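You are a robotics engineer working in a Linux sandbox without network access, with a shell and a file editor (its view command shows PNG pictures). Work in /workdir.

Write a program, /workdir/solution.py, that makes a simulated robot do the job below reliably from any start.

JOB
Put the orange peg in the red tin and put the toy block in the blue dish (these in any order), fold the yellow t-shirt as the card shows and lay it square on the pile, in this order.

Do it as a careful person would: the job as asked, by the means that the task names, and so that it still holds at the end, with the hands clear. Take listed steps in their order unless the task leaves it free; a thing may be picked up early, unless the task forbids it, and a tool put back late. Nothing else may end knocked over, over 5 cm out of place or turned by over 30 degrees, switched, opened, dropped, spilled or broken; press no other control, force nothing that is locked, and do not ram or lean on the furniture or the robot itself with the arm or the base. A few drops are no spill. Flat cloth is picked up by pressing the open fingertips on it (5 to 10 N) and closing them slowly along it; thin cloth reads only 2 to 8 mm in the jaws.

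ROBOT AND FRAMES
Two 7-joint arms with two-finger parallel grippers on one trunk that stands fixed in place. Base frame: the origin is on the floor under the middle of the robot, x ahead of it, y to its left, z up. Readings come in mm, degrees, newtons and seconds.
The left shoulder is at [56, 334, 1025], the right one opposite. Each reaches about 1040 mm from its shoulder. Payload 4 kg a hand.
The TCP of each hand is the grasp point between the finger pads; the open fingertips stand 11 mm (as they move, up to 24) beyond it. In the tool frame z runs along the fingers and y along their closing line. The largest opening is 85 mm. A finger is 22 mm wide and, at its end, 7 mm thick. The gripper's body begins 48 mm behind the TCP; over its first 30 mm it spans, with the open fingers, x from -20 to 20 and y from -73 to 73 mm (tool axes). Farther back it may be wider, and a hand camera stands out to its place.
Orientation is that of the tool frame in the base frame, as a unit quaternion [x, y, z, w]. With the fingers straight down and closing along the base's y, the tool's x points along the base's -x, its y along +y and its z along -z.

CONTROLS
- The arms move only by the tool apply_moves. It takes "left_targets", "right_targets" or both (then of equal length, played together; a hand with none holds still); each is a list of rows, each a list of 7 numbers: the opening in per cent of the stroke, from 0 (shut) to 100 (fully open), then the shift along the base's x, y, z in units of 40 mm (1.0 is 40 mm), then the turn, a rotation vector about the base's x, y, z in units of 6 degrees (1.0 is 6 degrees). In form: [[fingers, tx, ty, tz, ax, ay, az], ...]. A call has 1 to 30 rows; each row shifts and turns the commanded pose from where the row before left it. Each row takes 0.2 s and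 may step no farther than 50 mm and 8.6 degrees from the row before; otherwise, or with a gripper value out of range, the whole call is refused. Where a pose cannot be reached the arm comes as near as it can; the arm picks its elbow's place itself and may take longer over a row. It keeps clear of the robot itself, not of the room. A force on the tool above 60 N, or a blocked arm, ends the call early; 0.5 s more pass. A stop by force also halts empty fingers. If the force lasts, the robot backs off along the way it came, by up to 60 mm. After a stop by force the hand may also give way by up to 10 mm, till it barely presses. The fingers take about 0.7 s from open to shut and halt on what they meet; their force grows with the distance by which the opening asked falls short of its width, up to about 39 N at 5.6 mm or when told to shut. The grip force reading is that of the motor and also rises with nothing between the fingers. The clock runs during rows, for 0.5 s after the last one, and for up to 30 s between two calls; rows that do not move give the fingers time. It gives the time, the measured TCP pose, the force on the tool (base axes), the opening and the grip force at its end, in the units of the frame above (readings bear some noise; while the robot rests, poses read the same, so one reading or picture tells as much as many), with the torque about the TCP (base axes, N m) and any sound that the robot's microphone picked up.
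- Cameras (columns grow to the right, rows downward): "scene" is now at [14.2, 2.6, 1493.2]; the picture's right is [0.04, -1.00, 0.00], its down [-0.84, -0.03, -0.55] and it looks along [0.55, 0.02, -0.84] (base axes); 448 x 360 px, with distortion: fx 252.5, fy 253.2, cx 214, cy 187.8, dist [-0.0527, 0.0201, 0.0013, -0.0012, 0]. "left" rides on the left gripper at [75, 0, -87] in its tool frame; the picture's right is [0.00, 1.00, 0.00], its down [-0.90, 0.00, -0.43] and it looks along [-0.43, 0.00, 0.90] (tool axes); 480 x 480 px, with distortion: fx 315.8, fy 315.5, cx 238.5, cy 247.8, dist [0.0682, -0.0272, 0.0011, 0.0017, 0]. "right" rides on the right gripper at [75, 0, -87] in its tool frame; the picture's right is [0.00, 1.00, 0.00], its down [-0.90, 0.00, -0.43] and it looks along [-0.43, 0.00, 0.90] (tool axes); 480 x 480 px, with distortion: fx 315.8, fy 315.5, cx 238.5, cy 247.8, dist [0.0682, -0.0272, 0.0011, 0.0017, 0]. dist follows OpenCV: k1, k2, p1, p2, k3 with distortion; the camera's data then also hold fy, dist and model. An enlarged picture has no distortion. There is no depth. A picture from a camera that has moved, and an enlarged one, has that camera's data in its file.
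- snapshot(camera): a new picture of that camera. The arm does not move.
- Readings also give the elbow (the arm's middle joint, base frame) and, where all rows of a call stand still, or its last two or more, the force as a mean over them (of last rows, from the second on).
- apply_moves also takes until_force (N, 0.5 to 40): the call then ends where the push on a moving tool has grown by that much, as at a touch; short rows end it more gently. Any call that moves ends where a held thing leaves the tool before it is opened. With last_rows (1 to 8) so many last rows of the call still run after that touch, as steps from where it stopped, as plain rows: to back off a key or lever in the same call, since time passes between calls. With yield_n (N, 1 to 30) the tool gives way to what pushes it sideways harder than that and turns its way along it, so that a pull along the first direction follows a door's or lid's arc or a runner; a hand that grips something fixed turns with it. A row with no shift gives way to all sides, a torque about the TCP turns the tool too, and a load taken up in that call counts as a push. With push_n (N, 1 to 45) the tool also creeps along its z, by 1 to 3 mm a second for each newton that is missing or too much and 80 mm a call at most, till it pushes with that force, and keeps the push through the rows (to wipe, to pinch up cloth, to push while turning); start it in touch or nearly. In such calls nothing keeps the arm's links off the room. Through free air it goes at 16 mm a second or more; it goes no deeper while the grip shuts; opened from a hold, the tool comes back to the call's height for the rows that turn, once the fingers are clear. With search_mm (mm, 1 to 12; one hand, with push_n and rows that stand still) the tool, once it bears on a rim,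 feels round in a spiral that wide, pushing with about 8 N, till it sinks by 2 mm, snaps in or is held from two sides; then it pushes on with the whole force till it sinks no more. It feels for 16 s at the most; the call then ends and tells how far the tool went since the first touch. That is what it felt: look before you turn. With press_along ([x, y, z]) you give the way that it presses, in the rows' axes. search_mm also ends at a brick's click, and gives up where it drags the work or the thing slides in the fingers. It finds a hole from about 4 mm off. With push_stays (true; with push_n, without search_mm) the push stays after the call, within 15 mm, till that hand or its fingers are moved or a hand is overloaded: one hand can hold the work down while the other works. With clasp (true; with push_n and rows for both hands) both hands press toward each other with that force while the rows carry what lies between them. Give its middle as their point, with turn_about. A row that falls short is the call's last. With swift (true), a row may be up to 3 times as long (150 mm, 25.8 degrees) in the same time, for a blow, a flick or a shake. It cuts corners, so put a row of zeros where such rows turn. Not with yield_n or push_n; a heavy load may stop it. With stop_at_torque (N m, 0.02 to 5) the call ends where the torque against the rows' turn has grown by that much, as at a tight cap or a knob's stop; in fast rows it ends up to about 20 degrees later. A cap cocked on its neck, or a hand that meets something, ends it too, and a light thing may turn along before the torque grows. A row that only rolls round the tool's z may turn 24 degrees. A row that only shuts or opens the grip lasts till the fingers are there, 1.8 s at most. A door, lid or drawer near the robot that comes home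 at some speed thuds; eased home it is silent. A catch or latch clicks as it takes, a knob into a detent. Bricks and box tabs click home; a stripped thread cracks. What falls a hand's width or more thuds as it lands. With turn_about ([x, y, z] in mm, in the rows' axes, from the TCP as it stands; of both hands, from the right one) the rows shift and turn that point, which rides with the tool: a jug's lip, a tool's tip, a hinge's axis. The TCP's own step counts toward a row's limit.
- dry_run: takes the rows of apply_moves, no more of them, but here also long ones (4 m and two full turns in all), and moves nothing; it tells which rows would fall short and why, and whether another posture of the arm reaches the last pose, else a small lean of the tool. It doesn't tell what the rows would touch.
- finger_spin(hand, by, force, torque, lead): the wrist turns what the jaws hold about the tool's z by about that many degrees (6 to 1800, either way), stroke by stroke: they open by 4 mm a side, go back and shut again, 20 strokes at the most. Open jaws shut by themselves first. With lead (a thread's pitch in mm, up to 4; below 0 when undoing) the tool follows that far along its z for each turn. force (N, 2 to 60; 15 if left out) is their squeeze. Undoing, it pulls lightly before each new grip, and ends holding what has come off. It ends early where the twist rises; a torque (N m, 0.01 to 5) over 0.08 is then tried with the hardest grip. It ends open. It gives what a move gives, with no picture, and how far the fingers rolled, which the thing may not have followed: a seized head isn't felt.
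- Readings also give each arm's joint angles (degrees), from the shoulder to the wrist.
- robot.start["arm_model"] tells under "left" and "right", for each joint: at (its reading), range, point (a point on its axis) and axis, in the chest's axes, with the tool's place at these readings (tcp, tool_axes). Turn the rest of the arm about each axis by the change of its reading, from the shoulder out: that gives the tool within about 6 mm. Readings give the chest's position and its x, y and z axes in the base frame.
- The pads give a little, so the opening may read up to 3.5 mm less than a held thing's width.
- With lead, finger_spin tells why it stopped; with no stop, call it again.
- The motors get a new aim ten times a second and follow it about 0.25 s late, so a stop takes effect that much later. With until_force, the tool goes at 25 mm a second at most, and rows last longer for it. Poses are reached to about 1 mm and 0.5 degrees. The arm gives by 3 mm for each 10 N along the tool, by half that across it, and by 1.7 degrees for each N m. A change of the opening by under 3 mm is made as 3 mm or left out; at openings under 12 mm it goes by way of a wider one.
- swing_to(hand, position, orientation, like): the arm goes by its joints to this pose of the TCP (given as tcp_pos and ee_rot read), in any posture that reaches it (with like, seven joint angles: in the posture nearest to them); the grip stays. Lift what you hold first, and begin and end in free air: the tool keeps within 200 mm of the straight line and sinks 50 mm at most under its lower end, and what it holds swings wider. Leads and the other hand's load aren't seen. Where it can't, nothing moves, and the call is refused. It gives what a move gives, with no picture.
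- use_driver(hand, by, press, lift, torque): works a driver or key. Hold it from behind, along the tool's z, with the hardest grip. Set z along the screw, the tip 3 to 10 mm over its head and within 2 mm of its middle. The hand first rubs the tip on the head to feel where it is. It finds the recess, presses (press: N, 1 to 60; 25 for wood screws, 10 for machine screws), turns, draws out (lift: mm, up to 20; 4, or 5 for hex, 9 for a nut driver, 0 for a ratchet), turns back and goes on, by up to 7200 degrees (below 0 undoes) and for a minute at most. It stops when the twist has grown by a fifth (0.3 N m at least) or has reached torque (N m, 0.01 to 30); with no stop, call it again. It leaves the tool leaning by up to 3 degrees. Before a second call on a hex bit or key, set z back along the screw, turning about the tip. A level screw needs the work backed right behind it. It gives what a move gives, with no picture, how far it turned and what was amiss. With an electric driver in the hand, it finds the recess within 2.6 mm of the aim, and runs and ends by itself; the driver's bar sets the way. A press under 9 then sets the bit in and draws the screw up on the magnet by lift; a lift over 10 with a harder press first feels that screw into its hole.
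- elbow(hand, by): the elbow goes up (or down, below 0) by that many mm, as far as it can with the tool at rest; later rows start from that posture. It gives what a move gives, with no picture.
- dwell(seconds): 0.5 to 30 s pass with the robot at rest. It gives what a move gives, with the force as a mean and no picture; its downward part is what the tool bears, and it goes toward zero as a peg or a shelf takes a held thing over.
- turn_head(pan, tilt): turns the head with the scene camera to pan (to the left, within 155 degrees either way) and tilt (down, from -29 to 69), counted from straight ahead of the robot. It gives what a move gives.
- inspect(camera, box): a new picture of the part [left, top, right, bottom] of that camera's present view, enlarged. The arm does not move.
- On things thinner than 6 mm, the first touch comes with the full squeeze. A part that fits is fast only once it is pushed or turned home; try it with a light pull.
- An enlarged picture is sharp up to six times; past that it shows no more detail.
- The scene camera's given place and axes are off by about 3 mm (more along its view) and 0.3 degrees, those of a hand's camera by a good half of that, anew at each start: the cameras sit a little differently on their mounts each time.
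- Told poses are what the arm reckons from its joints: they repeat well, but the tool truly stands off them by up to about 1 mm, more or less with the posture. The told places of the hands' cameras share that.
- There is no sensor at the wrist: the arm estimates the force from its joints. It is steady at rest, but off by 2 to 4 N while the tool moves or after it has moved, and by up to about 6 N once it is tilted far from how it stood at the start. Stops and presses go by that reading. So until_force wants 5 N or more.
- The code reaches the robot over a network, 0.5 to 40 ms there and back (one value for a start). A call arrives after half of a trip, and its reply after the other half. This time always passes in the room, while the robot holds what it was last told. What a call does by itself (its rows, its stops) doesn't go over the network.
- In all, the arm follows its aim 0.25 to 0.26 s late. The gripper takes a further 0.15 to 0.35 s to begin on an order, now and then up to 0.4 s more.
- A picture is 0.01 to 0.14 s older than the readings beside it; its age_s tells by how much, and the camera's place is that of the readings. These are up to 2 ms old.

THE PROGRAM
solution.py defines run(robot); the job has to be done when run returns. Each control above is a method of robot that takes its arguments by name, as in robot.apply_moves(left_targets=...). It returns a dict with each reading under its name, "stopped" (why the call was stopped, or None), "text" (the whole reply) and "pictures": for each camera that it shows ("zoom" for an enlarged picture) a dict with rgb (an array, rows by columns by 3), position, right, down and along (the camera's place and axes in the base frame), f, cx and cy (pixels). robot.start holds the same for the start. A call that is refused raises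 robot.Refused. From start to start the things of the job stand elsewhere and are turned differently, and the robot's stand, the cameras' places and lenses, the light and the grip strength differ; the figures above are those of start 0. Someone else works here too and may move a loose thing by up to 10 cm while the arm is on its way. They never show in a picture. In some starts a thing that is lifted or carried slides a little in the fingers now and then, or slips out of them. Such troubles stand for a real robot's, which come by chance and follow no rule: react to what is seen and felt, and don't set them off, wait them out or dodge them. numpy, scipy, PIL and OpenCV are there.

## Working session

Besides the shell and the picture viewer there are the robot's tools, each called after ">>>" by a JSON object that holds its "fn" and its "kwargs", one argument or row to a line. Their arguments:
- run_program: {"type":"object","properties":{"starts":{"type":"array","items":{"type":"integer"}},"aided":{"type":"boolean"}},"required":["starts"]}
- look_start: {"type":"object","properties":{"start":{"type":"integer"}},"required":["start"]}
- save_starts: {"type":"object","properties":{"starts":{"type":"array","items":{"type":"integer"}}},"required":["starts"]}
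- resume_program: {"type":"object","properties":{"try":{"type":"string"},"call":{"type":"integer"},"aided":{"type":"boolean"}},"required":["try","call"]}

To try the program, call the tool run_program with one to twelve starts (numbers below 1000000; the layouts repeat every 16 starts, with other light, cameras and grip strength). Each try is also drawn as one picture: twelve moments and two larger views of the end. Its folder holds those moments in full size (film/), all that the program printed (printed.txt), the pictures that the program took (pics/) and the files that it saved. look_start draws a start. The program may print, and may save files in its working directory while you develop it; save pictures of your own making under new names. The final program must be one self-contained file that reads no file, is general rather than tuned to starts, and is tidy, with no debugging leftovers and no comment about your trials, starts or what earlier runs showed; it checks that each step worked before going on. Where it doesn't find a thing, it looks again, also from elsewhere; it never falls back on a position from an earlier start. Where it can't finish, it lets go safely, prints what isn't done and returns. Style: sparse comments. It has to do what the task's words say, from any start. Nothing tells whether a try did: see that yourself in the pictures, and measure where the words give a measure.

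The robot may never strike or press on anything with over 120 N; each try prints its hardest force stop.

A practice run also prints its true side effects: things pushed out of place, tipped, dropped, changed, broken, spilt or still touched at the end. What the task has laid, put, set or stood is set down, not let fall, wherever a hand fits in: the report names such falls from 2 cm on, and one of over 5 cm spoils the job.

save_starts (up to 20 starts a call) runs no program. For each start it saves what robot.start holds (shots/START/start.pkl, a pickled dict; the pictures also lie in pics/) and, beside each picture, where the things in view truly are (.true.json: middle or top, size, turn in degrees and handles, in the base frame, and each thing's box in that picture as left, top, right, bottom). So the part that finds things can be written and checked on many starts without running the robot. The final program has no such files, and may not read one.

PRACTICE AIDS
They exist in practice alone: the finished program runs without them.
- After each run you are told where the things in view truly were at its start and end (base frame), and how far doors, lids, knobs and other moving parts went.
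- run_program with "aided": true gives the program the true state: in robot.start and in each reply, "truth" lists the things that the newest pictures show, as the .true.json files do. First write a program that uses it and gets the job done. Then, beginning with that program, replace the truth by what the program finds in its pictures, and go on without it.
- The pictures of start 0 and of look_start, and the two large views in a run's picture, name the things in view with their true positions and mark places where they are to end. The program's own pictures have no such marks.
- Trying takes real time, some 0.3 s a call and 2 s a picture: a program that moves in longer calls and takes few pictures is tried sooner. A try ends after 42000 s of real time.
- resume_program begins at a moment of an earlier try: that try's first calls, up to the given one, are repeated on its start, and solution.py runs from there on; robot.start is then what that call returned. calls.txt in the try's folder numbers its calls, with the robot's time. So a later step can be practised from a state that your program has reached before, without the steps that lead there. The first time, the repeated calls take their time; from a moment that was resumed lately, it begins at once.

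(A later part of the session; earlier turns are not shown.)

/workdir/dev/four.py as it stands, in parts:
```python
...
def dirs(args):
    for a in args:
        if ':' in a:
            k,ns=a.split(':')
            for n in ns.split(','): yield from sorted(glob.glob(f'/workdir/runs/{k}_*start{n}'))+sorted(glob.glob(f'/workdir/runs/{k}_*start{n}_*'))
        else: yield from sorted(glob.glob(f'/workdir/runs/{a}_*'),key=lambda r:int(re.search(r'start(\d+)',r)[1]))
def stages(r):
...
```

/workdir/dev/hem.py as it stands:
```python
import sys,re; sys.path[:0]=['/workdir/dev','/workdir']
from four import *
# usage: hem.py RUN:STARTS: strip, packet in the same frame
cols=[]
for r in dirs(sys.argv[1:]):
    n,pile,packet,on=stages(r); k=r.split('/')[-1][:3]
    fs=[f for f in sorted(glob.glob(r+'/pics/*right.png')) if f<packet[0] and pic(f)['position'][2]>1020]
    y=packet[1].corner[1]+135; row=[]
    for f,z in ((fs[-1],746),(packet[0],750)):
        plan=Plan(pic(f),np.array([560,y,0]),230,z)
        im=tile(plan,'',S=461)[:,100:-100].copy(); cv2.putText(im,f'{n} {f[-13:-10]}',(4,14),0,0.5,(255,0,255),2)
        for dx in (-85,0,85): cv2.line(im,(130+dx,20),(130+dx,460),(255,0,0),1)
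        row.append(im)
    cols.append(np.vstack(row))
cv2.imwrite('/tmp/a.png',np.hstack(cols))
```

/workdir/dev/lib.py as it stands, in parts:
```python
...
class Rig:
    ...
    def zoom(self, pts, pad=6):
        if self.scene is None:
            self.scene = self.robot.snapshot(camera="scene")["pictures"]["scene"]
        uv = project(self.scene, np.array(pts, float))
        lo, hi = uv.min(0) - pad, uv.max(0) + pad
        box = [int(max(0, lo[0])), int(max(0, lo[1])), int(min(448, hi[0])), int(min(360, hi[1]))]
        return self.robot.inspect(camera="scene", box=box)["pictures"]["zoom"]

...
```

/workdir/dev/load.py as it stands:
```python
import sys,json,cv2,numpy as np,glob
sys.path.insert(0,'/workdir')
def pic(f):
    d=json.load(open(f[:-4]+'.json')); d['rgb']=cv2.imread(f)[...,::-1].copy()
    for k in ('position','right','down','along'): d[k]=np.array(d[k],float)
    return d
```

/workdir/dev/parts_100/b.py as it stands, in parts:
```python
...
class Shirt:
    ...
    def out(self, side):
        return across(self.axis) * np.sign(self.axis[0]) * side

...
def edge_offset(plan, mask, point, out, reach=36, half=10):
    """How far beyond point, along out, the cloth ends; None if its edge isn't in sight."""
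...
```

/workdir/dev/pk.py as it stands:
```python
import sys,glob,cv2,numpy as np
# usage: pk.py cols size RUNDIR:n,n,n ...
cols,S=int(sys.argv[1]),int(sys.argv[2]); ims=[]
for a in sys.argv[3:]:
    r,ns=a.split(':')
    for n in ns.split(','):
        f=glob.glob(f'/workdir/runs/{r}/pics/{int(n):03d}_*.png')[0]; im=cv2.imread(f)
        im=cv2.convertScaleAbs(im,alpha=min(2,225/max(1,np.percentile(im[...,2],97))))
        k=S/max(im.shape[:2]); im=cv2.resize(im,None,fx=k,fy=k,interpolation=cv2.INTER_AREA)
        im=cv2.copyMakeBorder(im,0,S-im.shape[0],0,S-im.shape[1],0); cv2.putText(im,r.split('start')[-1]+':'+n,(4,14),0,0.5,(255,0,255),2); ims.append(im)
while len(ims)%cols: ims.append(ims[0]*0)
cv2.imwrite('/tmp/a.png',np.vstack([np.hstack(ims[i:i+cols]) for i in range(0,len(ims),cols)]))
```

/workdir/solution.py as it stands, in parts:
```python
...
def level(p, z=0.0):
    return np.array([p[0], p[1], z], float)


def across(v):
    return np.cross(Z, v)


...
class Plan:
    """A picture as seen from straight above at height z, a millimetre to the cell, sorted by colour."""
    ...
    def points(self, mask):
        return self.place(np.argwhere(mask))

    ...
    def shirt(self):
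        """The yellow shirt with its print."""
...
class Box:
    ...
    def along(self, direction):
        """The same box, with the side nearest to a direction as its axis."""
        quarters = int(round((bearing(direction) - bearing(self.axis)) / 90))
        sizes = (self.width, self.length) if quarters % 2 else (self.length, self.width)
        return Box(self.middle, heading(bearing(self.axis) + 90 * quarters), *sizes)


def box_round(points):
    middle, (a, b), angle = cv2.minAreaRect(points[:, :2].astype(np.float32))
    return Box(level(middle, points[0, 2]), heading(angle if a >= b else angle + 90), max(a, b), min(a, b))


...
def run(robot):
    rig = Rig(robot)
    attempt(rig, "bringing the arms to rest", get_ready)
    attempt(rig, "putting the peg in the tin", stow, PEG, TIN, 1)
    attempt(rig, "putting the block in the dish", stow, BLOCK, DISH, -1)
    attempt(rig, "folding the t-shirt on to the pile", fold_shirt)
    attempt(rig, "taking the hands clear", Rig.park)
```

>>> {"fn": "run_program", "kwargs": {
  "starts": [164,165,166,167,168,169,170,171,172,173,174,175]
}}

```text
start 164: the program ran to its end; ended at 350 s after 223 calls; force stops 0; side effects: none; picture: runs/100_start164/film.png
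truly, at the start (base frame, mm): orange peg middle [518.0, 287.0, 748.0], turned 12.0 degrees; red tin top [655.0, 385.0, 744.0], turned -90.0 degrees; toy block middle [693.0, -256.0, 756.0], turned 173.0 degrees; blue dish top [695.0, -370.0, 744.0], turned -90.0 degrees; yellow t-shirt middle [616.0, 59.0, 742.0], its own corners (two of the hem, then the upper outer ends) [[406.0, 202.0, 742.0], [416.0, -99.0, 742.0], [725.0, -167.0, 743.0], [709.0, 293.0, 743.0]], the middle of its top edge [796.0, 65.0, 742.0], 100% lying open; red tin middle [655.0, 385.0, 760.0], turned -90.0 degrees; folded green t-shirt middle [530.0, -330.0, 791.0], turned -90.0 degrees; folded cream t-shirt middle [532.0, -325.0, 770.0], turned -89.0 degrees; folded blue t-shirt middle [527.0, -331.0, 750.0], turned -91.0 degrees
truly, at the end (base frame, mm): orange peg middle [657.0, 385.0, 752.0], turned 9.0 degrees; red tin top [655.0, 385.0, 744.0], turned -90.0 degrees; toy block middle [694.0, -369.0, 760.0], turned 87.0 degrees; blue dish top [695.0, -370.0, 744.0], turned -90.0 degrees; yellow t-shirt middle [524.0, -330.0, 814.0], its own corners (two of the hem, then the upper outer ends) [[608.0, -319.0, 811.0], [604.0, -355.0, 809.0], [536.0, -286.0, 810.0], [537.0, -376.0, 815.0]], the middle of its top edge [614.0, -330.0, 819.0], 25% lying open; folded green t-shirt middle [531.0, -330.0, 791.0], turned -90.0 degrees; folded cream t-shirt middle [532.0, -325.0, 770.0], turned -89.0 degrees; folded blue t-shirt middle [527.0, -331.0, 750.0], turned -91.0 degrees; red tin middle [655.0, 385.0, 760.0], turned -90.0 degrees; blue dish middle [695.0, -370.0, 750.0], turned -90.0 degrees

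start 165: the program ran to its end; ended at 366 s after 223 calls; force stops 0; side effects: none; picture: runs/100_start165/film.png
truly, at the start (base frame, mm): orange peg middle [545.0, 478.0, 748.0], turned -103.0 degrees; red tin top [655.0, 385.0, 744.0], turned -90.0 degrees; toy block middle [713.0, -223.0, 756.0], turned 2.0 degrees; blue dish top [695.0, -370.0, 744.0], turned -90.0 degrees; yellow t-shirt middle [629.0, 51.0, 742.0], its own corners (two of the hem, then the upper outer ends) [[437.0, 217.0, 742.0], [412.0, -83.0, 742.0], [711.0, -187.0, 743.0], [748.0, 272.0, 743.0]], the middle of its top edge [808.0, 36.0, 742.0], 100% lying open; folded green t-shirt middle [530.0, -330.0, 791.0], turned -90.0 degrees; folded cream t-shirt middle [532.0, -325.0, 770.0], turned -89.0 degrees; folded blue t-shirt middle [527.0, -331.0, 750.0], turned -91.0 degrees; red tin middle [655.0, 385.0, 760.0], turned -90.0 degrees
truly, at the end (base frame, mm): orange peg middle [662.0, 384.0, 752.0], turned -180.0 degrees; red tin top [655.0, 385.0, 744.0], turned -90.0 degrees; toy block middle [693.0, -370.0, 760.0], turned -3.0 degrees; blue dish top [695.0, -370.0, 744.0], turned -90.0 degrees; yellow t-shirt middle [520.0, -336.0, 813.0], its own corners (two of the hem, then the upper outer ends) [[604.0, -319.0, 810.0], [606.0, -365.0, 810.0], [515.0, -260.0, 807.0], [524.0, -375.0, 813.0]], the middle of its top edge [617.0, -329.0, 804.0], 25% lying open; folded green t-shirt middle [531.0, -330.0, 791.0], turned -90.0 degrees; folded cream t-shirt middle [532.0, -325.0, 770.0], turned -89.0 degrees; folded blue t-shirt middle [527.0, -331.0, 750.0], turned -91.0 degrees; red tin middle [655.0, 385.0, 760.0], turned -90.0 degrees; blue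 dish middle [695.0, -370.0, 750.0], turned -90.0 degrees

start 166: the program ran to its end; ended at 410 s after 242 calls; force stops 0; side effects: none; picture: runs/100_start166/film.png
truly, at the start (base frame, mm): orange peg middle [560.0, 444.0, 748.0], turned 9.0 degrees; red tin top [655.0, 335.0, 744.0], turned -90.0 degrees; toy block middle [776.0, -267.0, 756.0], turned 148.0 degrees; blue dish top [695.0, -420.0, 744.0], turned -90.0 degrees; yellow t-shirt middle [625.0, -10.0, 742.0], its own corners (two of the hem, then the upper outer ends) [[420.0, 141.0, 742.0], [420.0, -161.0, 743.0], [726.0, -240.0, 743.0], [726.0, 220.0, 743.0]], the middle of its top edge [805.0, -10.0, 742.0], 100% lying open; folded green t-shirt middle [530.0, -380.0, 791.0], turned -90.0 degrees; folded cream t-shirt middle [532.0, -375.0, 770.0], turned -89.0 degrees; folded blue t-shirt middle [527.0, -381.0, 750.0], turned -91.0 degrees; red tin middle [655.0, 335.0, 760.0], turned -90.0 degrees; blue dish middle [695.0, -420.0, 750.0], turned -90.0 degrees
truly, at the end (base frame, mm): orange peg middle [657.0, 332.0, 752.0], turned 4.0 degrees; red tin top [655.0, 335.0, 744.0], turned -90.0 degrees; toy block middle [692.0, -420.0, 760.0], turned 171.0 degrees; blue dish top [695.0, -420.0, 744.0], turned -90.0 degrees; yellow t-shirt middle [524.0, -363.0, 813.0], its own corners (two of the hem, then the upper outer ends) [[619.0, -345.0, 809.0], [587.0, -433.0, 813.0], [541.0, -321.0, 810.0], [534.0, -410.0, 813.0]], the middle of its top edge [621.0, -365.0, 808.0], 26% lying open; folded green t-shirt middle [531.0, -380.0, 791.0], turned -90.0 degrees; folded cream t-shirt middle [532.0, -375.0, 770.0], turned -89.0 degrees; folded blue t-shirt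 middle [527.0, -381.0, 750.0], turned -91.0 degrees; blue dish middle [695.0, -420.0, 750.0], turned -90.0 degrees; red tin middle [655.0, 335.0, 760.0], turned -90.0 degrees

start 167: the program ran to its end; ended at 365 s after 223 calls; force stops 0; side effects: none; picture: runs/100_start167/film.png
truly, at the start (base frame, mm): orange peg middle [493.0, 303.0, 748.0], turned -118.0 degrees; red tin top [614.0, 363.0, 744.0], turned 75.0 degrees; toy block middle [586.0, -161.0, 756.0], turned 158.0 degrees; blue dish top [695.0, -370.0, 744.0], turned -90.0 degrees; yellow t-shirt middle [625.0, 40.0, 742.0], its own corners (two of the hem, then the upper outer ends) [[420.0, 191.0, 742.0], [420.0, -111.0, 743.0], [726.0, -190.0, 743.0], [726.0, 270.0, 743.0]], the middle of its top edge [805.0, 40.0, 742.0], 100% lying open; red tin middle [614.0, 363.0, 760.0], turned 75.0 degrees; folded green t-shirt middle [530.0, -330.0, 791.0], turned -90.0 degrees; folded cream t-shirt middle [532.0, -325.0, 770.0], turned -89.0 degrees; folded blue t-shirt middle [527.0, -331.0, 750.0], turned -91.0 degrees
truly, at the end (base frame, mm): orange peg middle [618.0, 362.0, 752.0], turned 180.0 degrees; red tin top [614.0, 363.0, 744.0], turned 75.0 degrees; toy block middle [694.0, -372.0, 760.0], turned 87.0 degrees; blue dish top [695.0, -370.0, 744.0], turned -90.0 degrees; yellow t-shirt middle [521.0, -336.0, 812.0], its own corners (two of the hem, then the upper outer ends) [[604.0, -296.0, 810.0], [607.0, -365.0, 810.0], [529.0, -287.0, 811.0], [541.0, -378.0, 817.0]], the middle of its top edge [619.0, -341.0, 807.0], 28% lying open; folded green t-shirt middle [531.0, -330.0, 791.0], turned -90.0 degrees; folded cream t-shirt middle [532.0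, -325.0, 770.0], turned -89.0 degrees; folded blue t-shirt middle [527.0, -331.0, 750.0], turned -91.0 degrees; red tin middle [614.0, 363.0, 760.0], turned 75.0 degrees; blue dish middle [695.0, -370.0, 750.0], turned -90.0 degrees

start 168: the program ran to its end; ended at 357 s after 223 calls; force stops 0; side effects: none; picture: runs/100_start168/film.png
truly, at the start (base frame, mm): orange peg middle [476.0, 276.0, 748.0], turned -175.0 degrees; red tin top [655.0, 335.0, 744.0], turned -90.0 degrees; toy block middle [749.0, -312.0, 756.0], turned 1.0 degrees; blue dish top [695.0, -420.0, 744.0], turned -90.0 degrees; yellow t-shirt middle [625.0, -10.0, 742.0], its own corners (two of the hem, then the upper outer ends) [[420.0, 141.0, 742.0], [420.0, -161.0, 743.0], [726.0, -240.0, 743.0], [726.0, 220.0, 743.0]], the middle of its top edge [805.0, -10.0, 742.0], 100% lying open; folded green t-shirt middle [530.0, -380.0, 791.0], turned -90.0 degrees; folded cream t-shirt middle [532.0, -375.0, 770.0], turned -89.0 degrees; folded blue t-shirt middle [527.0, -381.0, 750.0], turned -91.0 degrees; blue dish middle [695.0, -420.0, 750.0], turned -90.0 degrees; red tin middle [655.0, 335.0, 760.0], turned -90.0 degrees
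truly, at the end (base frame, mm): orange peg middle [659.0, 332.0, 752.0], turned -177.0 degrees; red tin top [655.0, 335.0, 744.0], turned -90.0 degrees; toy block middle [693.0, -420.0, 760.0], turned 83.0 degrees; blue dish top [695.0, -420.0, 744.0], turned -90.0 degrees; yellow t-shirt middle [517.0, -380.0, 812.0], its own corners (two of the hem, then the upper outer ends) [[611.0, -343.0, 813.0], [605.0, -416.0, 812.0], [520.0, -338.0, 809.0], [526.0, -432.0, 820.0]], the middle of its top edge [614.0, -370.0, 811.0], 27% lying open; folded green t-shirt middle [537.0, -379.0, 791.0], turned -90.0 degrees; folded cream t-shirt middle [532.0, -375.0, 770.0], turned -89.0 degrees; folded blue t-shirt middle [527.0, -381.0, 750.0], turned -91.0 degrees; blue dish middle [695.0, -420.0, 750.0], turned -90.0 degrees; red tin middle [655.0, 335.0, 760.0], turned -90.0 degrees

start 169: the program ran to its end; ended at 357 s after 223 calls; force stops 0; side effects: none; picture: runs/100_start169/film.png
truly, at the start (base frame, mm): orange peg middle [451.0, 206.0, 748.0], turned -103.0 degrees; red tin top [655.0, 285.0, 744.0], turned -90.0 degrees; toy block middle [728.0, -354.0, 756.0], turned 131.0 degrees; blue dish top [695.0, -470.0, 744.0], turned -90.0 degrees; yellow t-shirt middle [626.0, -39.0, 742.0], its own corners (two of the hem, then the upper outer ends) [[418.0, 107.0, 742.0], [424.0, -194.0, 742.0], [732.0, -267.0, 743.0], [722.0, 193.0, 743.0]], the middle of its top edge [806.0, -35.0, 742.0], 100% lying open; folded green t-shirt middle [530.0, -430.0, 791.0], turned -90.0 degrees; folded cream t-shirt middle [532.0, -425.0, 770.0], turned -89.0 degrees; folded blue t-shirt middle [527.0, -431.0, 750.0], turned -91.0 degrees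; red tin middle [655.0, 285.0, 760.0], turned -90.0 degrees; blue dish middle [695.0, -470.0, 750.0], turned -90.0 degrees
truly, at the end (base frame, mm): orange peg middle [659.0, 283.0, 752.0], turned 170.0 degrees; red tin top [655.0, 285.0, 744.0], turned -90.0 degrees; toy block middle [696.0, -471.0, 760.0], turned 78.0 degrees; blue dish top [695.0, -470.0, 744.0], turned -90.0 degrees; yellow t-shirt middle [520.0, -435.0, 815.0], its own corners (two of the hem, then the upper outer ends) [[614.0, -384.0, 810.0], [593.0, -471.0, 811.0], [534.0, -380.0, 814.0], [508.0, -491.0, 816.0]], the middle of its top edge [612.0, -429.0, 811.0], 24% lying open; folded green t-shirt middle [531.0, -430.0, 791.0], turned -90.0 degrees; folded cream t-shirt middle [532.0, -425.0, 770.0], turned -89.0 degrees; folded blue t-shirt middle [527.0, -431.0, 750.0], turned -91.0 degrees; blue dish middle [695.0, -470.0, 750.0], turned -90.0 degrees; red tin middle [655.0, 285.0, 760.0], turned -90.0 degrees

start 170: the program ran to its end; ended at 361 s after 225 calls; force stops 0; side effects: none; picture: runs/100_start170/film.png
truly, at the start (base frame, mm): orange peg middle [478.0, 402.0, 748.0], turned 177.0 degrees; red tin top [655.0, 285.0, 744.0], turned -90.0 degrees; toy block middle [766.0, -326.0, 756.0], turned 104.0 degrees; blue dish top [695.0, -470.0, 744.0], turned -90.0 degrees; yellow t-shirt middle [639.0, -38.0, 742.0], its own corners (two of the hem, then the upper outer ends) [[437.0, 116.0, 742.0], [431.0, -185.0, 742.0], [735.0, -270.0, 743.0], [744.0, 190.0, 743.0]], the middle of its top edge [819.0, -42.0, 742.0], 100% lying open; red tin middle [655.0, 285.0, 760.0], turned -90.0 degrees; folded green t-shirt middle [531.0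, -430.0, 791.0], turned -90.0 degrees; folded cream t-shirt middle [532.0, -425.0, 770.0], turned -89.0 degrees; folded blue t-shirt middle [527.0, -431.0, 750.0], turned -91.0 degrees; blue dish middle [695.0, -470.0, 750.0], turned -90.0 degrees
truly, at the end (base frame, mm): orange peg middle [657.0, 282.0, 752.0], turned 171.0 degrees; red tin top [655.0, 285.0, 744.0], turned -90.0 degrees; toy block middle [696.0, -473.0, 760.0], turned 77.0 degrees; blue dish top [695.0, -470.0, 744.0], turned -90.0 degrees; yellow t-shirt middle [526.0, -436.0, 812.0], its own corners (two of the hem, then the upper outer ends) [[604.0, -404.0, 809.0], [623.0, -470.0, 810.0], [551.0, -399.0, 810.0], [546.0, -467.0, 815.0]], the middle of its top edge [614.0, -430.0, 808.0], 28% lying open; folded green t-shirt middle [539.0, -430.0, 791.0], turned -89.0 degrees; folded cream t-shirt middle [532.0, -425.0, 770.0], turned -89.0 degrees; folded blue t-shirt middle [527.0, -431.0, 750.0], turned -91.0 degrees; blue dish middle [695.0, -470.0, 750.0], turned -90.0 degrees; red tin middle [655.0, 285.0, 760.0], turned -90.0 degrees

start 171: the program ran to its end; ended at 353 s after 223 calls; force stops 0; side effects: none; picture: runs/100_start171/film.png
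truly, at the start (base frame, mm): orange peg middle [473.0, 322.0, 748.0], turned -24.0 degrees; red tin top [655.0, 385.0, 744.0], turned -90.0 degrees; toy block middle [561.0, -155.0, 756.0], turned -71.0 degrees; blue dish top [770.0, -289.0, 744.0], turned 100.0 degrees; yellow t-shirt middle [625.0, 40.0, 742.0], its own corners (two of the hem, then the upper outer ends) [[420.0, 191.0, 742.0], [420.0, -111.0, 743.0], [726.0, -190.0, 743.0], [726.0, 270.0, 743.0]], the middle of its top edge [805.0, 40.0, 742.0], 100% lying open; red tin middle [655.0, 385.0, 760.0], turned -90.0 degrees; folded green t-shirt middle [530.0, -330.0, 791.0], turned -90.0 degrees; folded cream t-shirt middle [532.0, -325.0, 770.0], turned -89.0 degrees; folded blue t-shirt middle [527.0, -331.0, 750.0], turned -91.0 degrees; blue dish middle [770.0, -289.0, 750.0], turned 100.0 degrees
truly, at the end (base frame, mm): orange peg middle [657.0, 383.0, 752.0], turned 8.0 degrees; red tin top [655.0, 385.0, 744.0], turned -90.0 degrees; toy block middle [769.0, -291.0, 760.0], turned -86.0 degrees; blue dish top [770.0, -289.0, 744.0], turned 100.0 degrees; yellow t-shirt middle [515.0, -327.0, 813.0], its own corners (two of the hem, then the upper outer ends) [[608.0, -301.0, 814.0], [596.0, -370.0, 810.0], [523.0, -282.0, 809.0], [518.0, -383.0, 814.0]], the middle of its top edge [611.0, -314.0, 812.0], 27% lying open; folded green t-shirt middle [531.0, -330.0, 791.0], turned -90.0 degrees; folded cream t-shirt middle [532.0, -325.0, 770.0], turned -89.0 degrees; folded blue t-shirt middle [527.0, -331.0, 750.0], turned -91.0 degrees; red tin middle [655.0, 385.0, 760.0], turned -90.0 degrees

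start 172: the program ran to its end; ended at 358 s after 223 calls; force stops 0; side effects: none; picture: runs/100_start172/film.png
truly, at the start (base frame, mm): orange peg middle [522.0, 347.0, 748.0], turned -69.0 degrees; red tin top [655.0, 385.0, 744.0], turned -90.0 degrees; toy block middle [722.0, -219.0, 756.0], turned 92.0 degrees; blue dish top [744.0, -325.0, 744.0], turned -180.0 degrees; yellow t-shirt middle [624.0, 67.0, 742.0], its own corners (two of the hem, then the upper outer ends) [[416.0, 213.0, 742.0], [422.0, -88.0, 742.0], [730.0, -161.0, 743.0], [720.0, 299.0, 743.0]], the middle of its top edge [804.0, 71.0, 742.0], 100% lying open; folded green t-shirt middle [546.0, -338.0, 791.0], turned -86.0 degrees; folded cream t-shirt middle [546.0, -330.0, 770.0], turned -85.0 degrees; folded blue t-shirt middle [542.0, -338.0, 750.0], turned -87.0 degrees; red tin middle [655.0, 385.0, 760.0], turned -90.0 degrees; blue dish middle [744.0, -325.0, 750.0], turned -180.0 degrees
truly, at the end (base frame, mm): orange peg middle [657.0, 382.0, 752.0], turned 1.0 degrees; red tin top [655.0, 385.0, 744.0], turned -90.0 degrees; toy block middle [742.0, -323.0, 760.0], turned 1.0 degrees; blue dish top [744.0, -325.0, 744.0], turned -180.0 degrees; yellow t-shirt middle [537.0, -336.0, 813.0], its own corners (two of the hem, then the upper outer ends) [[636.0, -310.0, 813.0], [627.0, -351.0, 813.0], [540.0, -291.0, 811.0], [549.0, -366.0, 816.0]], the middle of its top edge [622.0, -325.0, 812.0], 27% lying open; folded green t-shirt middle [571.0, -338.0, 791.0], turned -86.0 degrees; folded cream t-shirt middle [547.0, -330.0, 770.0], turned -85.0 degrees; folded blue t-shirt middle [542.0, -338.0, 750.0], turned -87.0 degrees; red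 tin middle [655.0, 385.0, 760.0], turned -90.0 degrees

start 173: the program ran to its end; ended at 376 s after 236 calls; force stops 0; side effects: none; picture: runs/100_start173/film.png
truly, at the start (base frame, mm): orange peg middle [599.0, 328.0, 748.0], turned 24.0 degrees; red tin top [568.0, 482.0, 744.0], turned -106.0 degrees; toy block middle [725.0, -206.0, 756.0], turned 108.0 degrees; blue dish top [695.0, -320.0, 744.0], turned -90.0 degrees; yellow t-shirt middle [625.0, 90.0, 742.0], its own corners (two of the hem, then the upper outer ends) [[420.0, 241.0, 742.0], [420.0, -61.0, 743.0], [726.0, -140.0, 743.0], [726.0, 320.0, 743.0]], the middle of its top edge [805.0, 90.0, 742.0], 100% lying open; red tin middle [568.0, 482.0, 760.0], turned -106.0 degrees; folded green t-shirt middle [530.0, -280.0, 791.0], turned -90.0 degrees; folded cream t-shirt middle [532.0, -275.0, 770.0], turned -89.0 degrees; folded blue t-shirt middle [527.0, -281.0, 750.0], turned -91.0 degrees
truly, at the end (base frame, mm): orange peg middle [569.0, 482.0, 752.0], turned 21.0 degrees; red tin top [568.0, 482.0, 744.0], turned -106.0 degrees; toy block middle [693.0, -320.0, 760.0], turned 91.0 degrees; blue dish top [695.0, -320.0, 744.0], turned -90.0 degrees; yellow t-shirt middle [520.0, -279.0, 812.0], its own corners (two of the hem, then the upper outer ends) [[614.0, -249.0, 811.0], [600.0, -308.0, 810.0], [533.0, -224.0, 809.0], [516.0, -327.0, 814.0]], the middle of its top edge [619.0, -271.0, 811.0], 27% lying open; red tin middle [568.0, 482.0, 760.0], turned -106.0 degrees; folded green t-shirt middle [531.0, -280.0, 791.0], turned -90.0 degrees; folded cream t-shirt middle [532.0, -275.0, 770.0], turned -89.0 degrees; folded blue t-shirt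 middle [527.0, -281.0, 750.0], turned -91.0 degrees; blue dish middle [695.0, -320.0, 750.0], turned -90.0 degrees

start 174: the program ran to its end; ended at 364 s after 225 calls; force stops 0; side effects: none; picture: runs/100_start174/film.png
truly, at the start (base frame, mm): orange peg middle [550.0, 394.0, 748.0], turned -68.0 degrees; red tin top [655.0, 435.0, 744.0], turned -90.0 degrees; toy block middle [727.0, -188.0, 756.0], turned 77.0 degrees; blue dish top [695.0, -320.0, 744.0], turned -90.0 degrees; yellow t-shirt middle [622.0, 119.0, 742.0], its own corners (two of the hem, then the upper outer ends) [[415.0, 267.0, 742.0], [419.0, -34.0, 742.0], [726.0, -110.0, 743.0], [720.0, 350.0, 743.0]], the middle of its top edge [802.0, 121.0, 742.0], 100% lying open; folded green t-shirt middle [530.0, -280.0, 791.0], turned -90.0 degrees; folded cream t-shirt middle [532.0, -275.0, 770.0], turned -89.0 degrees; red tin middle [655.0, 435.0, 760.0], turned -90.0 degrees; folded blue t-shirt middle [527.0, -281.0, 750.0], turned -91.0 degrees; blue dish middle [695.0, -320.0, 750.0], turned -90.0 degrees
truly, at the end (base frame, mm): orange peg middle [657.0, 434.0, 752.0], turned 6.0 degrees; red tin top [655.0, 435.0, 744.0], turned -90.0 degrees; toy block middle [693.0, -320.0, 760.0], turned 91.0 degrees; blue dish top [695.0, -320.0, 744.0], turned -90.0 degrees; yellow t-shirt middle [521.0, -283.0, 812.0], its own corners (two of the hem, then the upper outer ends) [[603.0, -255.0, 809.0], [608.0, -320.0, 810.0], [542.0, -233.0, 810.0], [538.0, -339.0, 816.0]], the middle of its top edge [608.0, -282.0, 808.0], 26% lying open; red tin middle [655.0, 435.0, 760.0], turned -90.0 degrees; folded green t-shirt middle [531.0, -280.0, 791.0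], turned -90.0 degrees; folded cream t-shirt middle [532.0, -275.0, 770.0], turned -89.0 degrees; folded blue t-shirt middle [527.0, -281.0, 750.0], turned -91.0 degrees; blue dish middle [695.0, -320.0, 750.0], turned -90.0 degrees

start 175: the program ran to its end; ended at 380 s after 238 calls; force stops 0; side effects: none; picture: runs/100_start175/film.png
truly, at the start (base frame, mm): orange peg middle [517.0, 438.0, 748.0], turned 131.0 degrees; red tin top [655.0, 385.0, 744.0], turned -90.0 degrees; toy block middle [728.0, -273.0, 756.0], turned -43.0 degrees; blue dish top [695.0, -370.0, 744.0], turned -90.0 degrees; yellow t-shirt middle [633.0, 58.0, 742.0], its own corners (two of the hem, then the upper outer ends) [[441.0, 224.0, 742.0], [416.0, -76.0, 742.0], [715.0, -180.0, 743.0], [752.0, 279.0, 743.0]], the middle of its top edge [812.0, 43.0, 742.0], 100% lying open; red tin middle [655.0, 385.0, 760.0], turned -90.0 degrees; folded green t-shirt middle [531.0, -330.0, 791.0], turned -90.0 degrees; folded cream t-shirt middle [532.0, -325.0, 770.0], turned -89.0 degrees; folded blue t-shirt middle [527.0, -331.0, 750.0], turned -91.0 degrees
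truly, at the end (base frame, mm): orange peg middle [656.0, 382.0, 752.0], turned -176.0 degrees; red tin top [655.0, 385.0, 744.0], turned -90.0 degrees; toy block middle [697.0, -372.0, 760.0], turned -93.0 degrees; blue dish top [695.0, -370.0, 744.0], turned -90.0 degrees; yellow t-shirt middle [523.0, -332.0, 813.0], its own corners (two of the hem, then the upper outer ends) [[607.0, -310.0, 810.0], [609.0, -383.0, 809.0], [549.0, -288.0, 810.0], [542.0, -386.0, 815.0]], the middle of its top edge [616.0, -333.0, 810.0], 27% lying open; folded green t-shirt middle [531.0, -330.0, 791.0], turned -90.0 degrees; folded cream t-shirt middle [532.0, -325.0, 770.0], turned -89.0 degrees; folded blue t-shirt middle [527.0, -331.0, 750.0], turned -91.0 degrees; red tin middle [655.0, 385.0, 760.0], turned -90.0 degrees; blue dish middle [695.0, -370.0, 750.0], turned -90.0 degrees
```

```bash
cd /workdir && grep -H . runs/100*/printed.txt; python3 dev/fin2.py 100
```

```text
164 near/far/right/left [-4 -4 -5  3] 185 x 173 turn -3 fill 0.93
165 near/far/right/left [ -2   0   2 -10] 194 x 170 turn 2 fill 0.91
166 near/far/right/left [-4  4 -6 11] 194 x 185 turn -7 fill 0.89
167 near/far/right/left [-6 -2  8 -6] 188 x 182 turn 1 fill 0.92
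168 near/far/right/left [ 0 -4  2 -4] 194 x 176 turn 1 fill 0.92
169 near/far/right/left [-2  0 -1 -6] 193 x 168 turn -2 fill 0.89
170 near/far/right/left [-8  6  7  2] 193 x 189 turn 2 fill 0.90
171 near/far/right/left [ 2 -6  3 -1] 191 x 180 turn -3 fill 0.93
172 near/far/right/left [-5 -4 -8 -2] 189 x 170 turn 1 fill 0.95
173 near/far/right/left [-2 -2  0 -4] 196 x 176 turn 0 fill 0.92
174 near/far/right/left [-4 -6  2 -3] 187 x 178 turn 0 fill 0.94
175 near/far/right/left [-4 -6  4  4] 191 x 177 turn -4 fill 0.93
```

View /tmp/a.png

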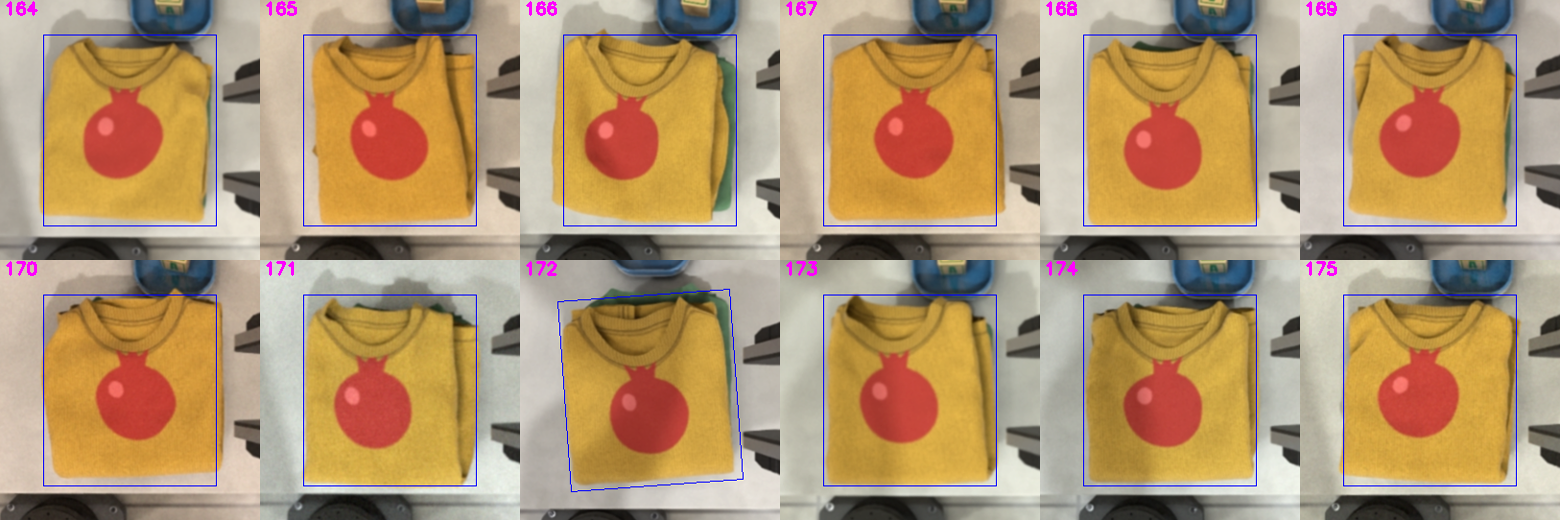

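```bash
cd /workdir && tail -42 runs/100_start172/calls.txt | head -24 | tr '\n' ';'; python3 dev/four.py 100:165,171,173,169,166,172 && python3 - <<'E'
import cv2,subprocess,numpy as np
a=cv2.imread('/tmp/a.png')[:500]
subprocess.run('python3 dev/hem.py 100:165,171,173,169,166,172',shell=True)
b=cv2.resize(cv2.imread('/tmp/a.png')[:461][::-1],(1500,441),interpolation=cv2.INTER_AREA)
cv2.imwrite('/tmp/a.png',np.vstack([b,a]))
E
printf 'def run(robot):\n    print(robot.start["left_tcp_pos"], robot.start["left_ft_force"], robot.start["right_ft_force"])\n' > solution.py
```

```text
182 294.0 s apply_moves;183 295.1 s apply_moves;184 296.4 s apply_moves;185 297.7 s apply_moves;186 299.0 s apply_moves;187 300.9 s apply_moves;188 301.6 s apply_moves;189 302.9 s apply_moves;190 302.9 s inspect;191 308.9 s apply_moves;192 313.3 s apply_moves;193 313.3 s inspect;194 313.4 s inspect;195 314.9 s apply_moves;196 314.9 s inspect;197 316.3 s apply_moves;198 317.4 s apply_moves;199 318.1 s apply_moves;200 318.1 s inspect;201 318.9 s apply_moves;202 318.9 s inspect;203 319.8 s apply_moves;204 319.8 s inspect;205 320.7 s apply_moves;
```

View /tmp/a.png

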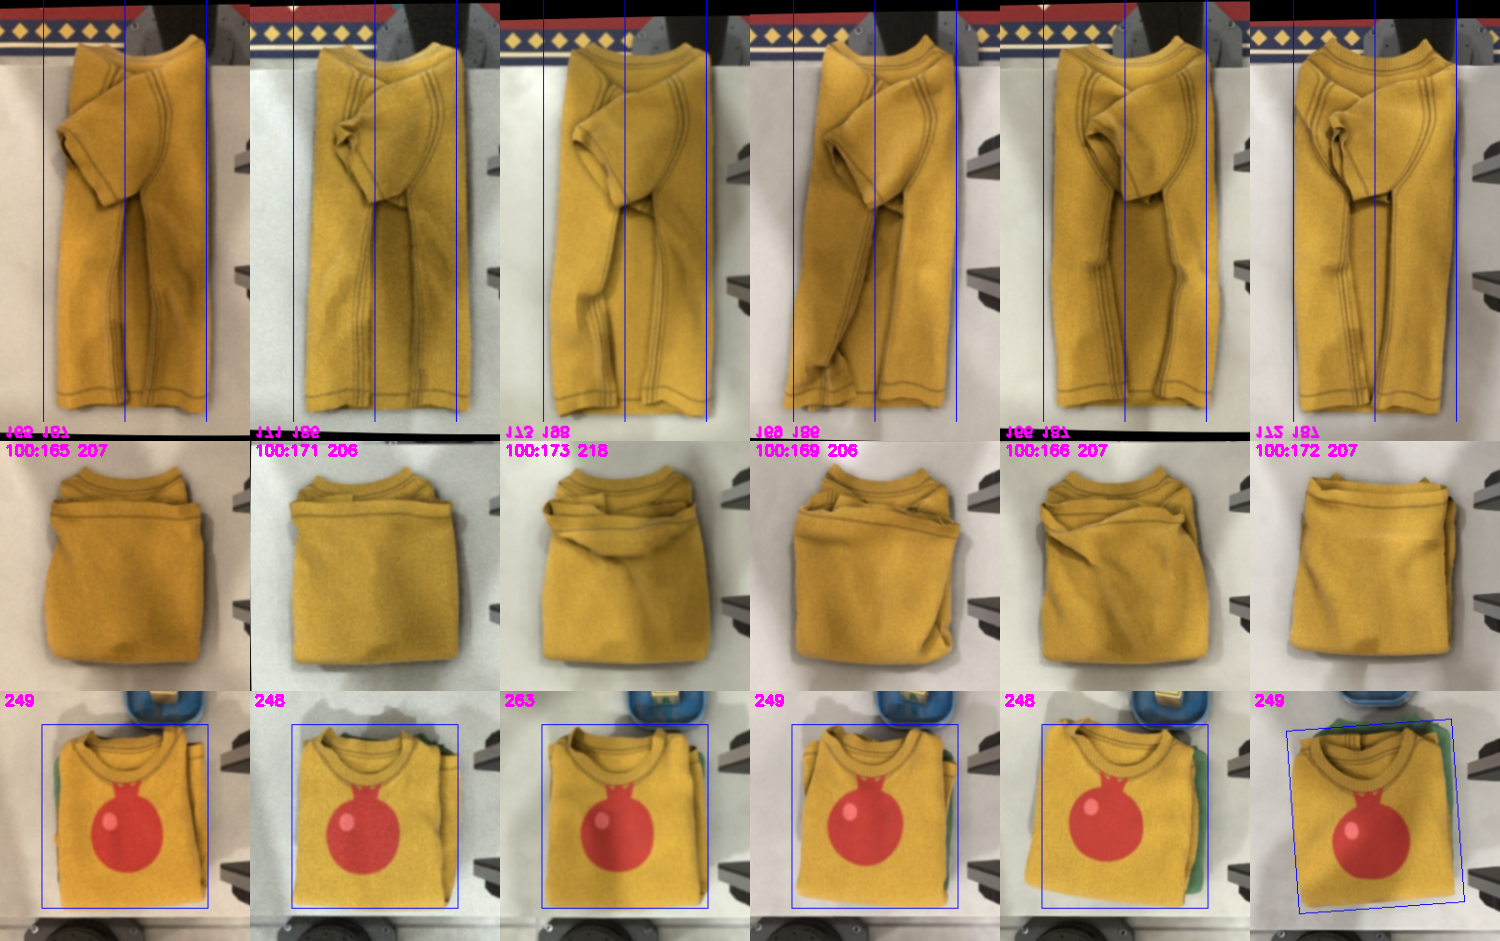

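>>> {"fn": "resume_program", "kwargs": {
  "try": "100_start172",
  "call": 192
}}

```text
start 172: the program ran to its end; ended at 313 s after 0 calls; force stops 0; side effects: kt tee is still touched; picture: runs/101_start172/film.png
truly, at the start (base frame, mm): orange peg middle [522.0, 347.0, 748.0], turned -69.0 degrees; red tin top [655.0, 385.0, 744.0], turned -90.0 degrees; toy block middle [722.0, -219.0, 756.0], turned 92.0 degrees; blue dish top [744.0, -325.0, 744.0], turned -180.0 degrees; yellow t-shirt middle [624.0, 67.0, 742.0], its own corners (two of the hem, then the upper outer ends) [[416.0, 213.0, 742.0], [422.0, -88.0, 742.0], [730.0, -161.0, 743.0], [720.0, 299.0, 743.0]], the middle of its top edge [804.0, 71.0, 742.0], 100% lying open; folded green t-shirt middle [546.0, -338.0, 791.0], turned -86.0 degrees; folded cream t-shirt middle [546.0, -330.0, 770.0], turned -85.0 degrees; folded blue t-shirt middle [542.0, -338.0, 750.0], turned -87.0 degrees; red tin middle [655.0, 385.0, 760.0], turned -90.0 degrees; blue dish middle [744.0, -325.0, 750.0], turned -180.0 degrees
truly, at the end (base frame, mm): orange peg middle [657.0, 382.0, 752.0], turned 1.0 degrees; red tin top [655.0, 385.0, 744.0], turned -90.0 degrees; toy block middle [742.0, -323.0, 760.0], turned 1.0 degrees; blue dish top [744.0, -325.0, 744.0], turned -180.0 degrees; yellow t-shirt middle [490.0, -336.0, 809.0], its own corners (two of the hem, then the upper outer ends) [[556.0, -315.0, 829.0], [565.0, -361.0, 827.0], [499.0, -291.0, 812.0], [496.0, -366.0, 815.0]], the middle of its top edge [556.0, -334.0, 824.0], 22% lying open; folded green t-shirt middle [552.0, -339.0, 791.0], turned -87.0 degrees; folded cream t-shirt middle [546.0, -330.0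, 770.0], turned -85.0 degrees; folded blue t-shirt middle [542.0, -338.0, 750.0], turned -87.0 degrees; blue dish middle [744.0, -325.0, 750.0], turned -180.0 degrees; folding card middle [955.0, -50.0, 873.0], turned -97.0 degrees
[565.6, -278.6, 839.1] [0.5, -2.6, 1.2] [4.4, -0.2, -0.3]
```

```bash
cd /workdir && cp dev/final_100.py solution.py; cat > dev/widths.py <<'E'
import sys,re; sys.path[:0]=['/workdir/dev','/workdir']
from four import *
# usage: widths.py RUNS: width of the strip at the shoulder, armpit, middle, hem; before the tucks (scene) and after (hand)
def widths(c):
    s=level(np.linalg.eigh(np.cov(c[:,:2].T))[1][:,1]); s*=np.sign(s[0]); own=c@np.stack([s,across(s)],1); own[:,0]=own[:,0].max()-own[:,0]
    return [np.ptp(own[np.abs(own[:,0]-u)<8,1]) for u in (355,300,200,15)]
rows=[]
for r in dirs(sys.argv[1:]):
    n,pile,packet,on=stages(r)
    if not on or not packet: continue
    f=[f for f in sorted(glob.glob(r+'/pics/*right.png')) if f<packet[0] and pic(f)['position'][2]>1020][-1]
    m=np.array([560,packet[1].corner[1]+135,0]); plan=Plan(pic(f),m,250,752); after=widths(plan.points(plan.shirt()))
    last=[g for g in sorted(glob.glob(r+'/pics/*right.png')) if g<f][-1]
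    z=[g for g in sorted(glob.glob(r+'/pics/*zoom.png')) if g>last][0]; plan=Plan(pic(z),m,250,748); before=widths(plan.points(plan.shirt()))
    b=box_round(packet[1].points(packet[1].shirt())).along(X)
    rows.append([n,*before,*after,b.length])
R=np.array(rows); np.set_printoptions(linewidth=200,suppress=True,precision=0)
if len(R)<25: print('; '.join('%d: %d %d %d %d > %d %d %d %d, %d'%tuple(r) for r in R))
print(R.mean(0)[1:]); print(R.std(0)[1:])
E
python3 dev/widths.py 098 100;  python3 dev/widths.py 080 089 094
```

```text
135: 157 177 166 153 > 154 180 163 152, 212; 138: 147 158 175 151 > 155 158 166 155, 209; 140: 165 163 166 162 > 166 167 165 159, 218; 142: 165 166 168 148 > 161 162 161 142, 196; 143: 165 165 166 162 > 163 168 163 158, 203; 158: 154 159 167 155 > 160 160 166 157, 217; 159: 159 171 169 159 > 152 168 164 161, 202; 160: 169 173 171 160 > 167 171 165 160, 201; 164: 158 161 165 149 > 163 164 164 147, 204; 165: 137 143 154 156 > 136 148 150 155, 212; 166: 159 165 168 158 > 155 163 166 158, 212; 167: 163 167 172 161 > 162 167 169 160, 208; 168: 154 162 170 156 > 151 161 168 156, 202; 169: 141 146 159 160 > 137 144 155 162, 214; 170: 165 176 168 157 > 161 178 165 159, 208; 171: 152 153 161 165 > 149 152 160 167, 211; 172: 163 166 164 145 > 162 165 162 144, 195; 173: 149 156 162 157 > 146 154 159 159, 213; 174: 165 161 159 159 > 166 161 158 160, 207; 175: 157 156 165 158 > 166 155 164 162, 211
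[157. 163. 166. 157. 157. 163. 163. 157. 208.]
[8. 9. 5. 5. 9. 9. 4. 6. 6.]
[156. 161. 164. 156. 155. 160. 161. 156. 211.]
[8. 8. 6. 7. 9. 9. 6. 8. 5.]
```

```bash
cd /workdir && cat > dev/over.py <<'E'
import sys; sys.path[:0]=['/workdir/dev']
from four import *
for r in dirs(sys.argv[1:]):
    n,pile,packet,on=stages(r)
    if not on: continue
    near=pile.middle-pile.axis*pile.length/2; out=[]
    for f in [f for f in sorted(glob.glob(r+'/pics/*zoom.png')) if packet[0]<f<on[0][0]][2:]:
        plan=Plan(pic(f),near,120,near[2]+3)
        if plan.shirt().sum()>8000: out.append(edge_offset(plan, plan.shirt(), near, -pile.axis, 70, 55))
    c=(on[0][1].points(on[0][1].shirt())-near)@pile.axis
    print(n,[int(o) for o in out[1:4]+out[-1:] if o is not None],'then',int(-c.min()),end=' | ')
E
python3 dev/over.py 100; python3 dev/pk.py 5 300 100_start172:$(ls runs/100_start172/pics | grep zoom.png | tail -8 | cut -c1-3 | sed -n '2p;3p' | paste -sd,) 100_start168:$(ls runs/100_start168/pics | grep zoom.png | tail -8 | cut -c1-3 | sed -n '2p;3p' | paste -sd,) 100_start174:$(ls runs/100_start174/pics | grep zoom.png | tail -8 | cut -c1-3 | sed -n '1p' | paste -sd,); python3 -c "
import cv2; a=cv2.imread('/tmp/a.png'); cv2.imwrite('/tmp/a.png',a[:180])"
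```

```text
164 [30, -1, 0, -1] then 3 | 165 [12, -9, -10, -10] then 2 | 166 [26, -7, -7, -14] then 0 | 167 [36, -3, -2, -9] then -5 | 168 [36, 2, 3, -1] then 1 | 169 [14, -6, -5, -11] then 0 | 170 [21, -18, -17, -20] then -7 | 171 [19, 4, 4, 2] then 2 | 172 [36, 1, 3, -12] then -5 | 173 [22, -2, -2, -2] then 1 | 174 [24, -7, -6, -6] then -1 | 175 [20, -6, -7, -8] then 1 | 
```

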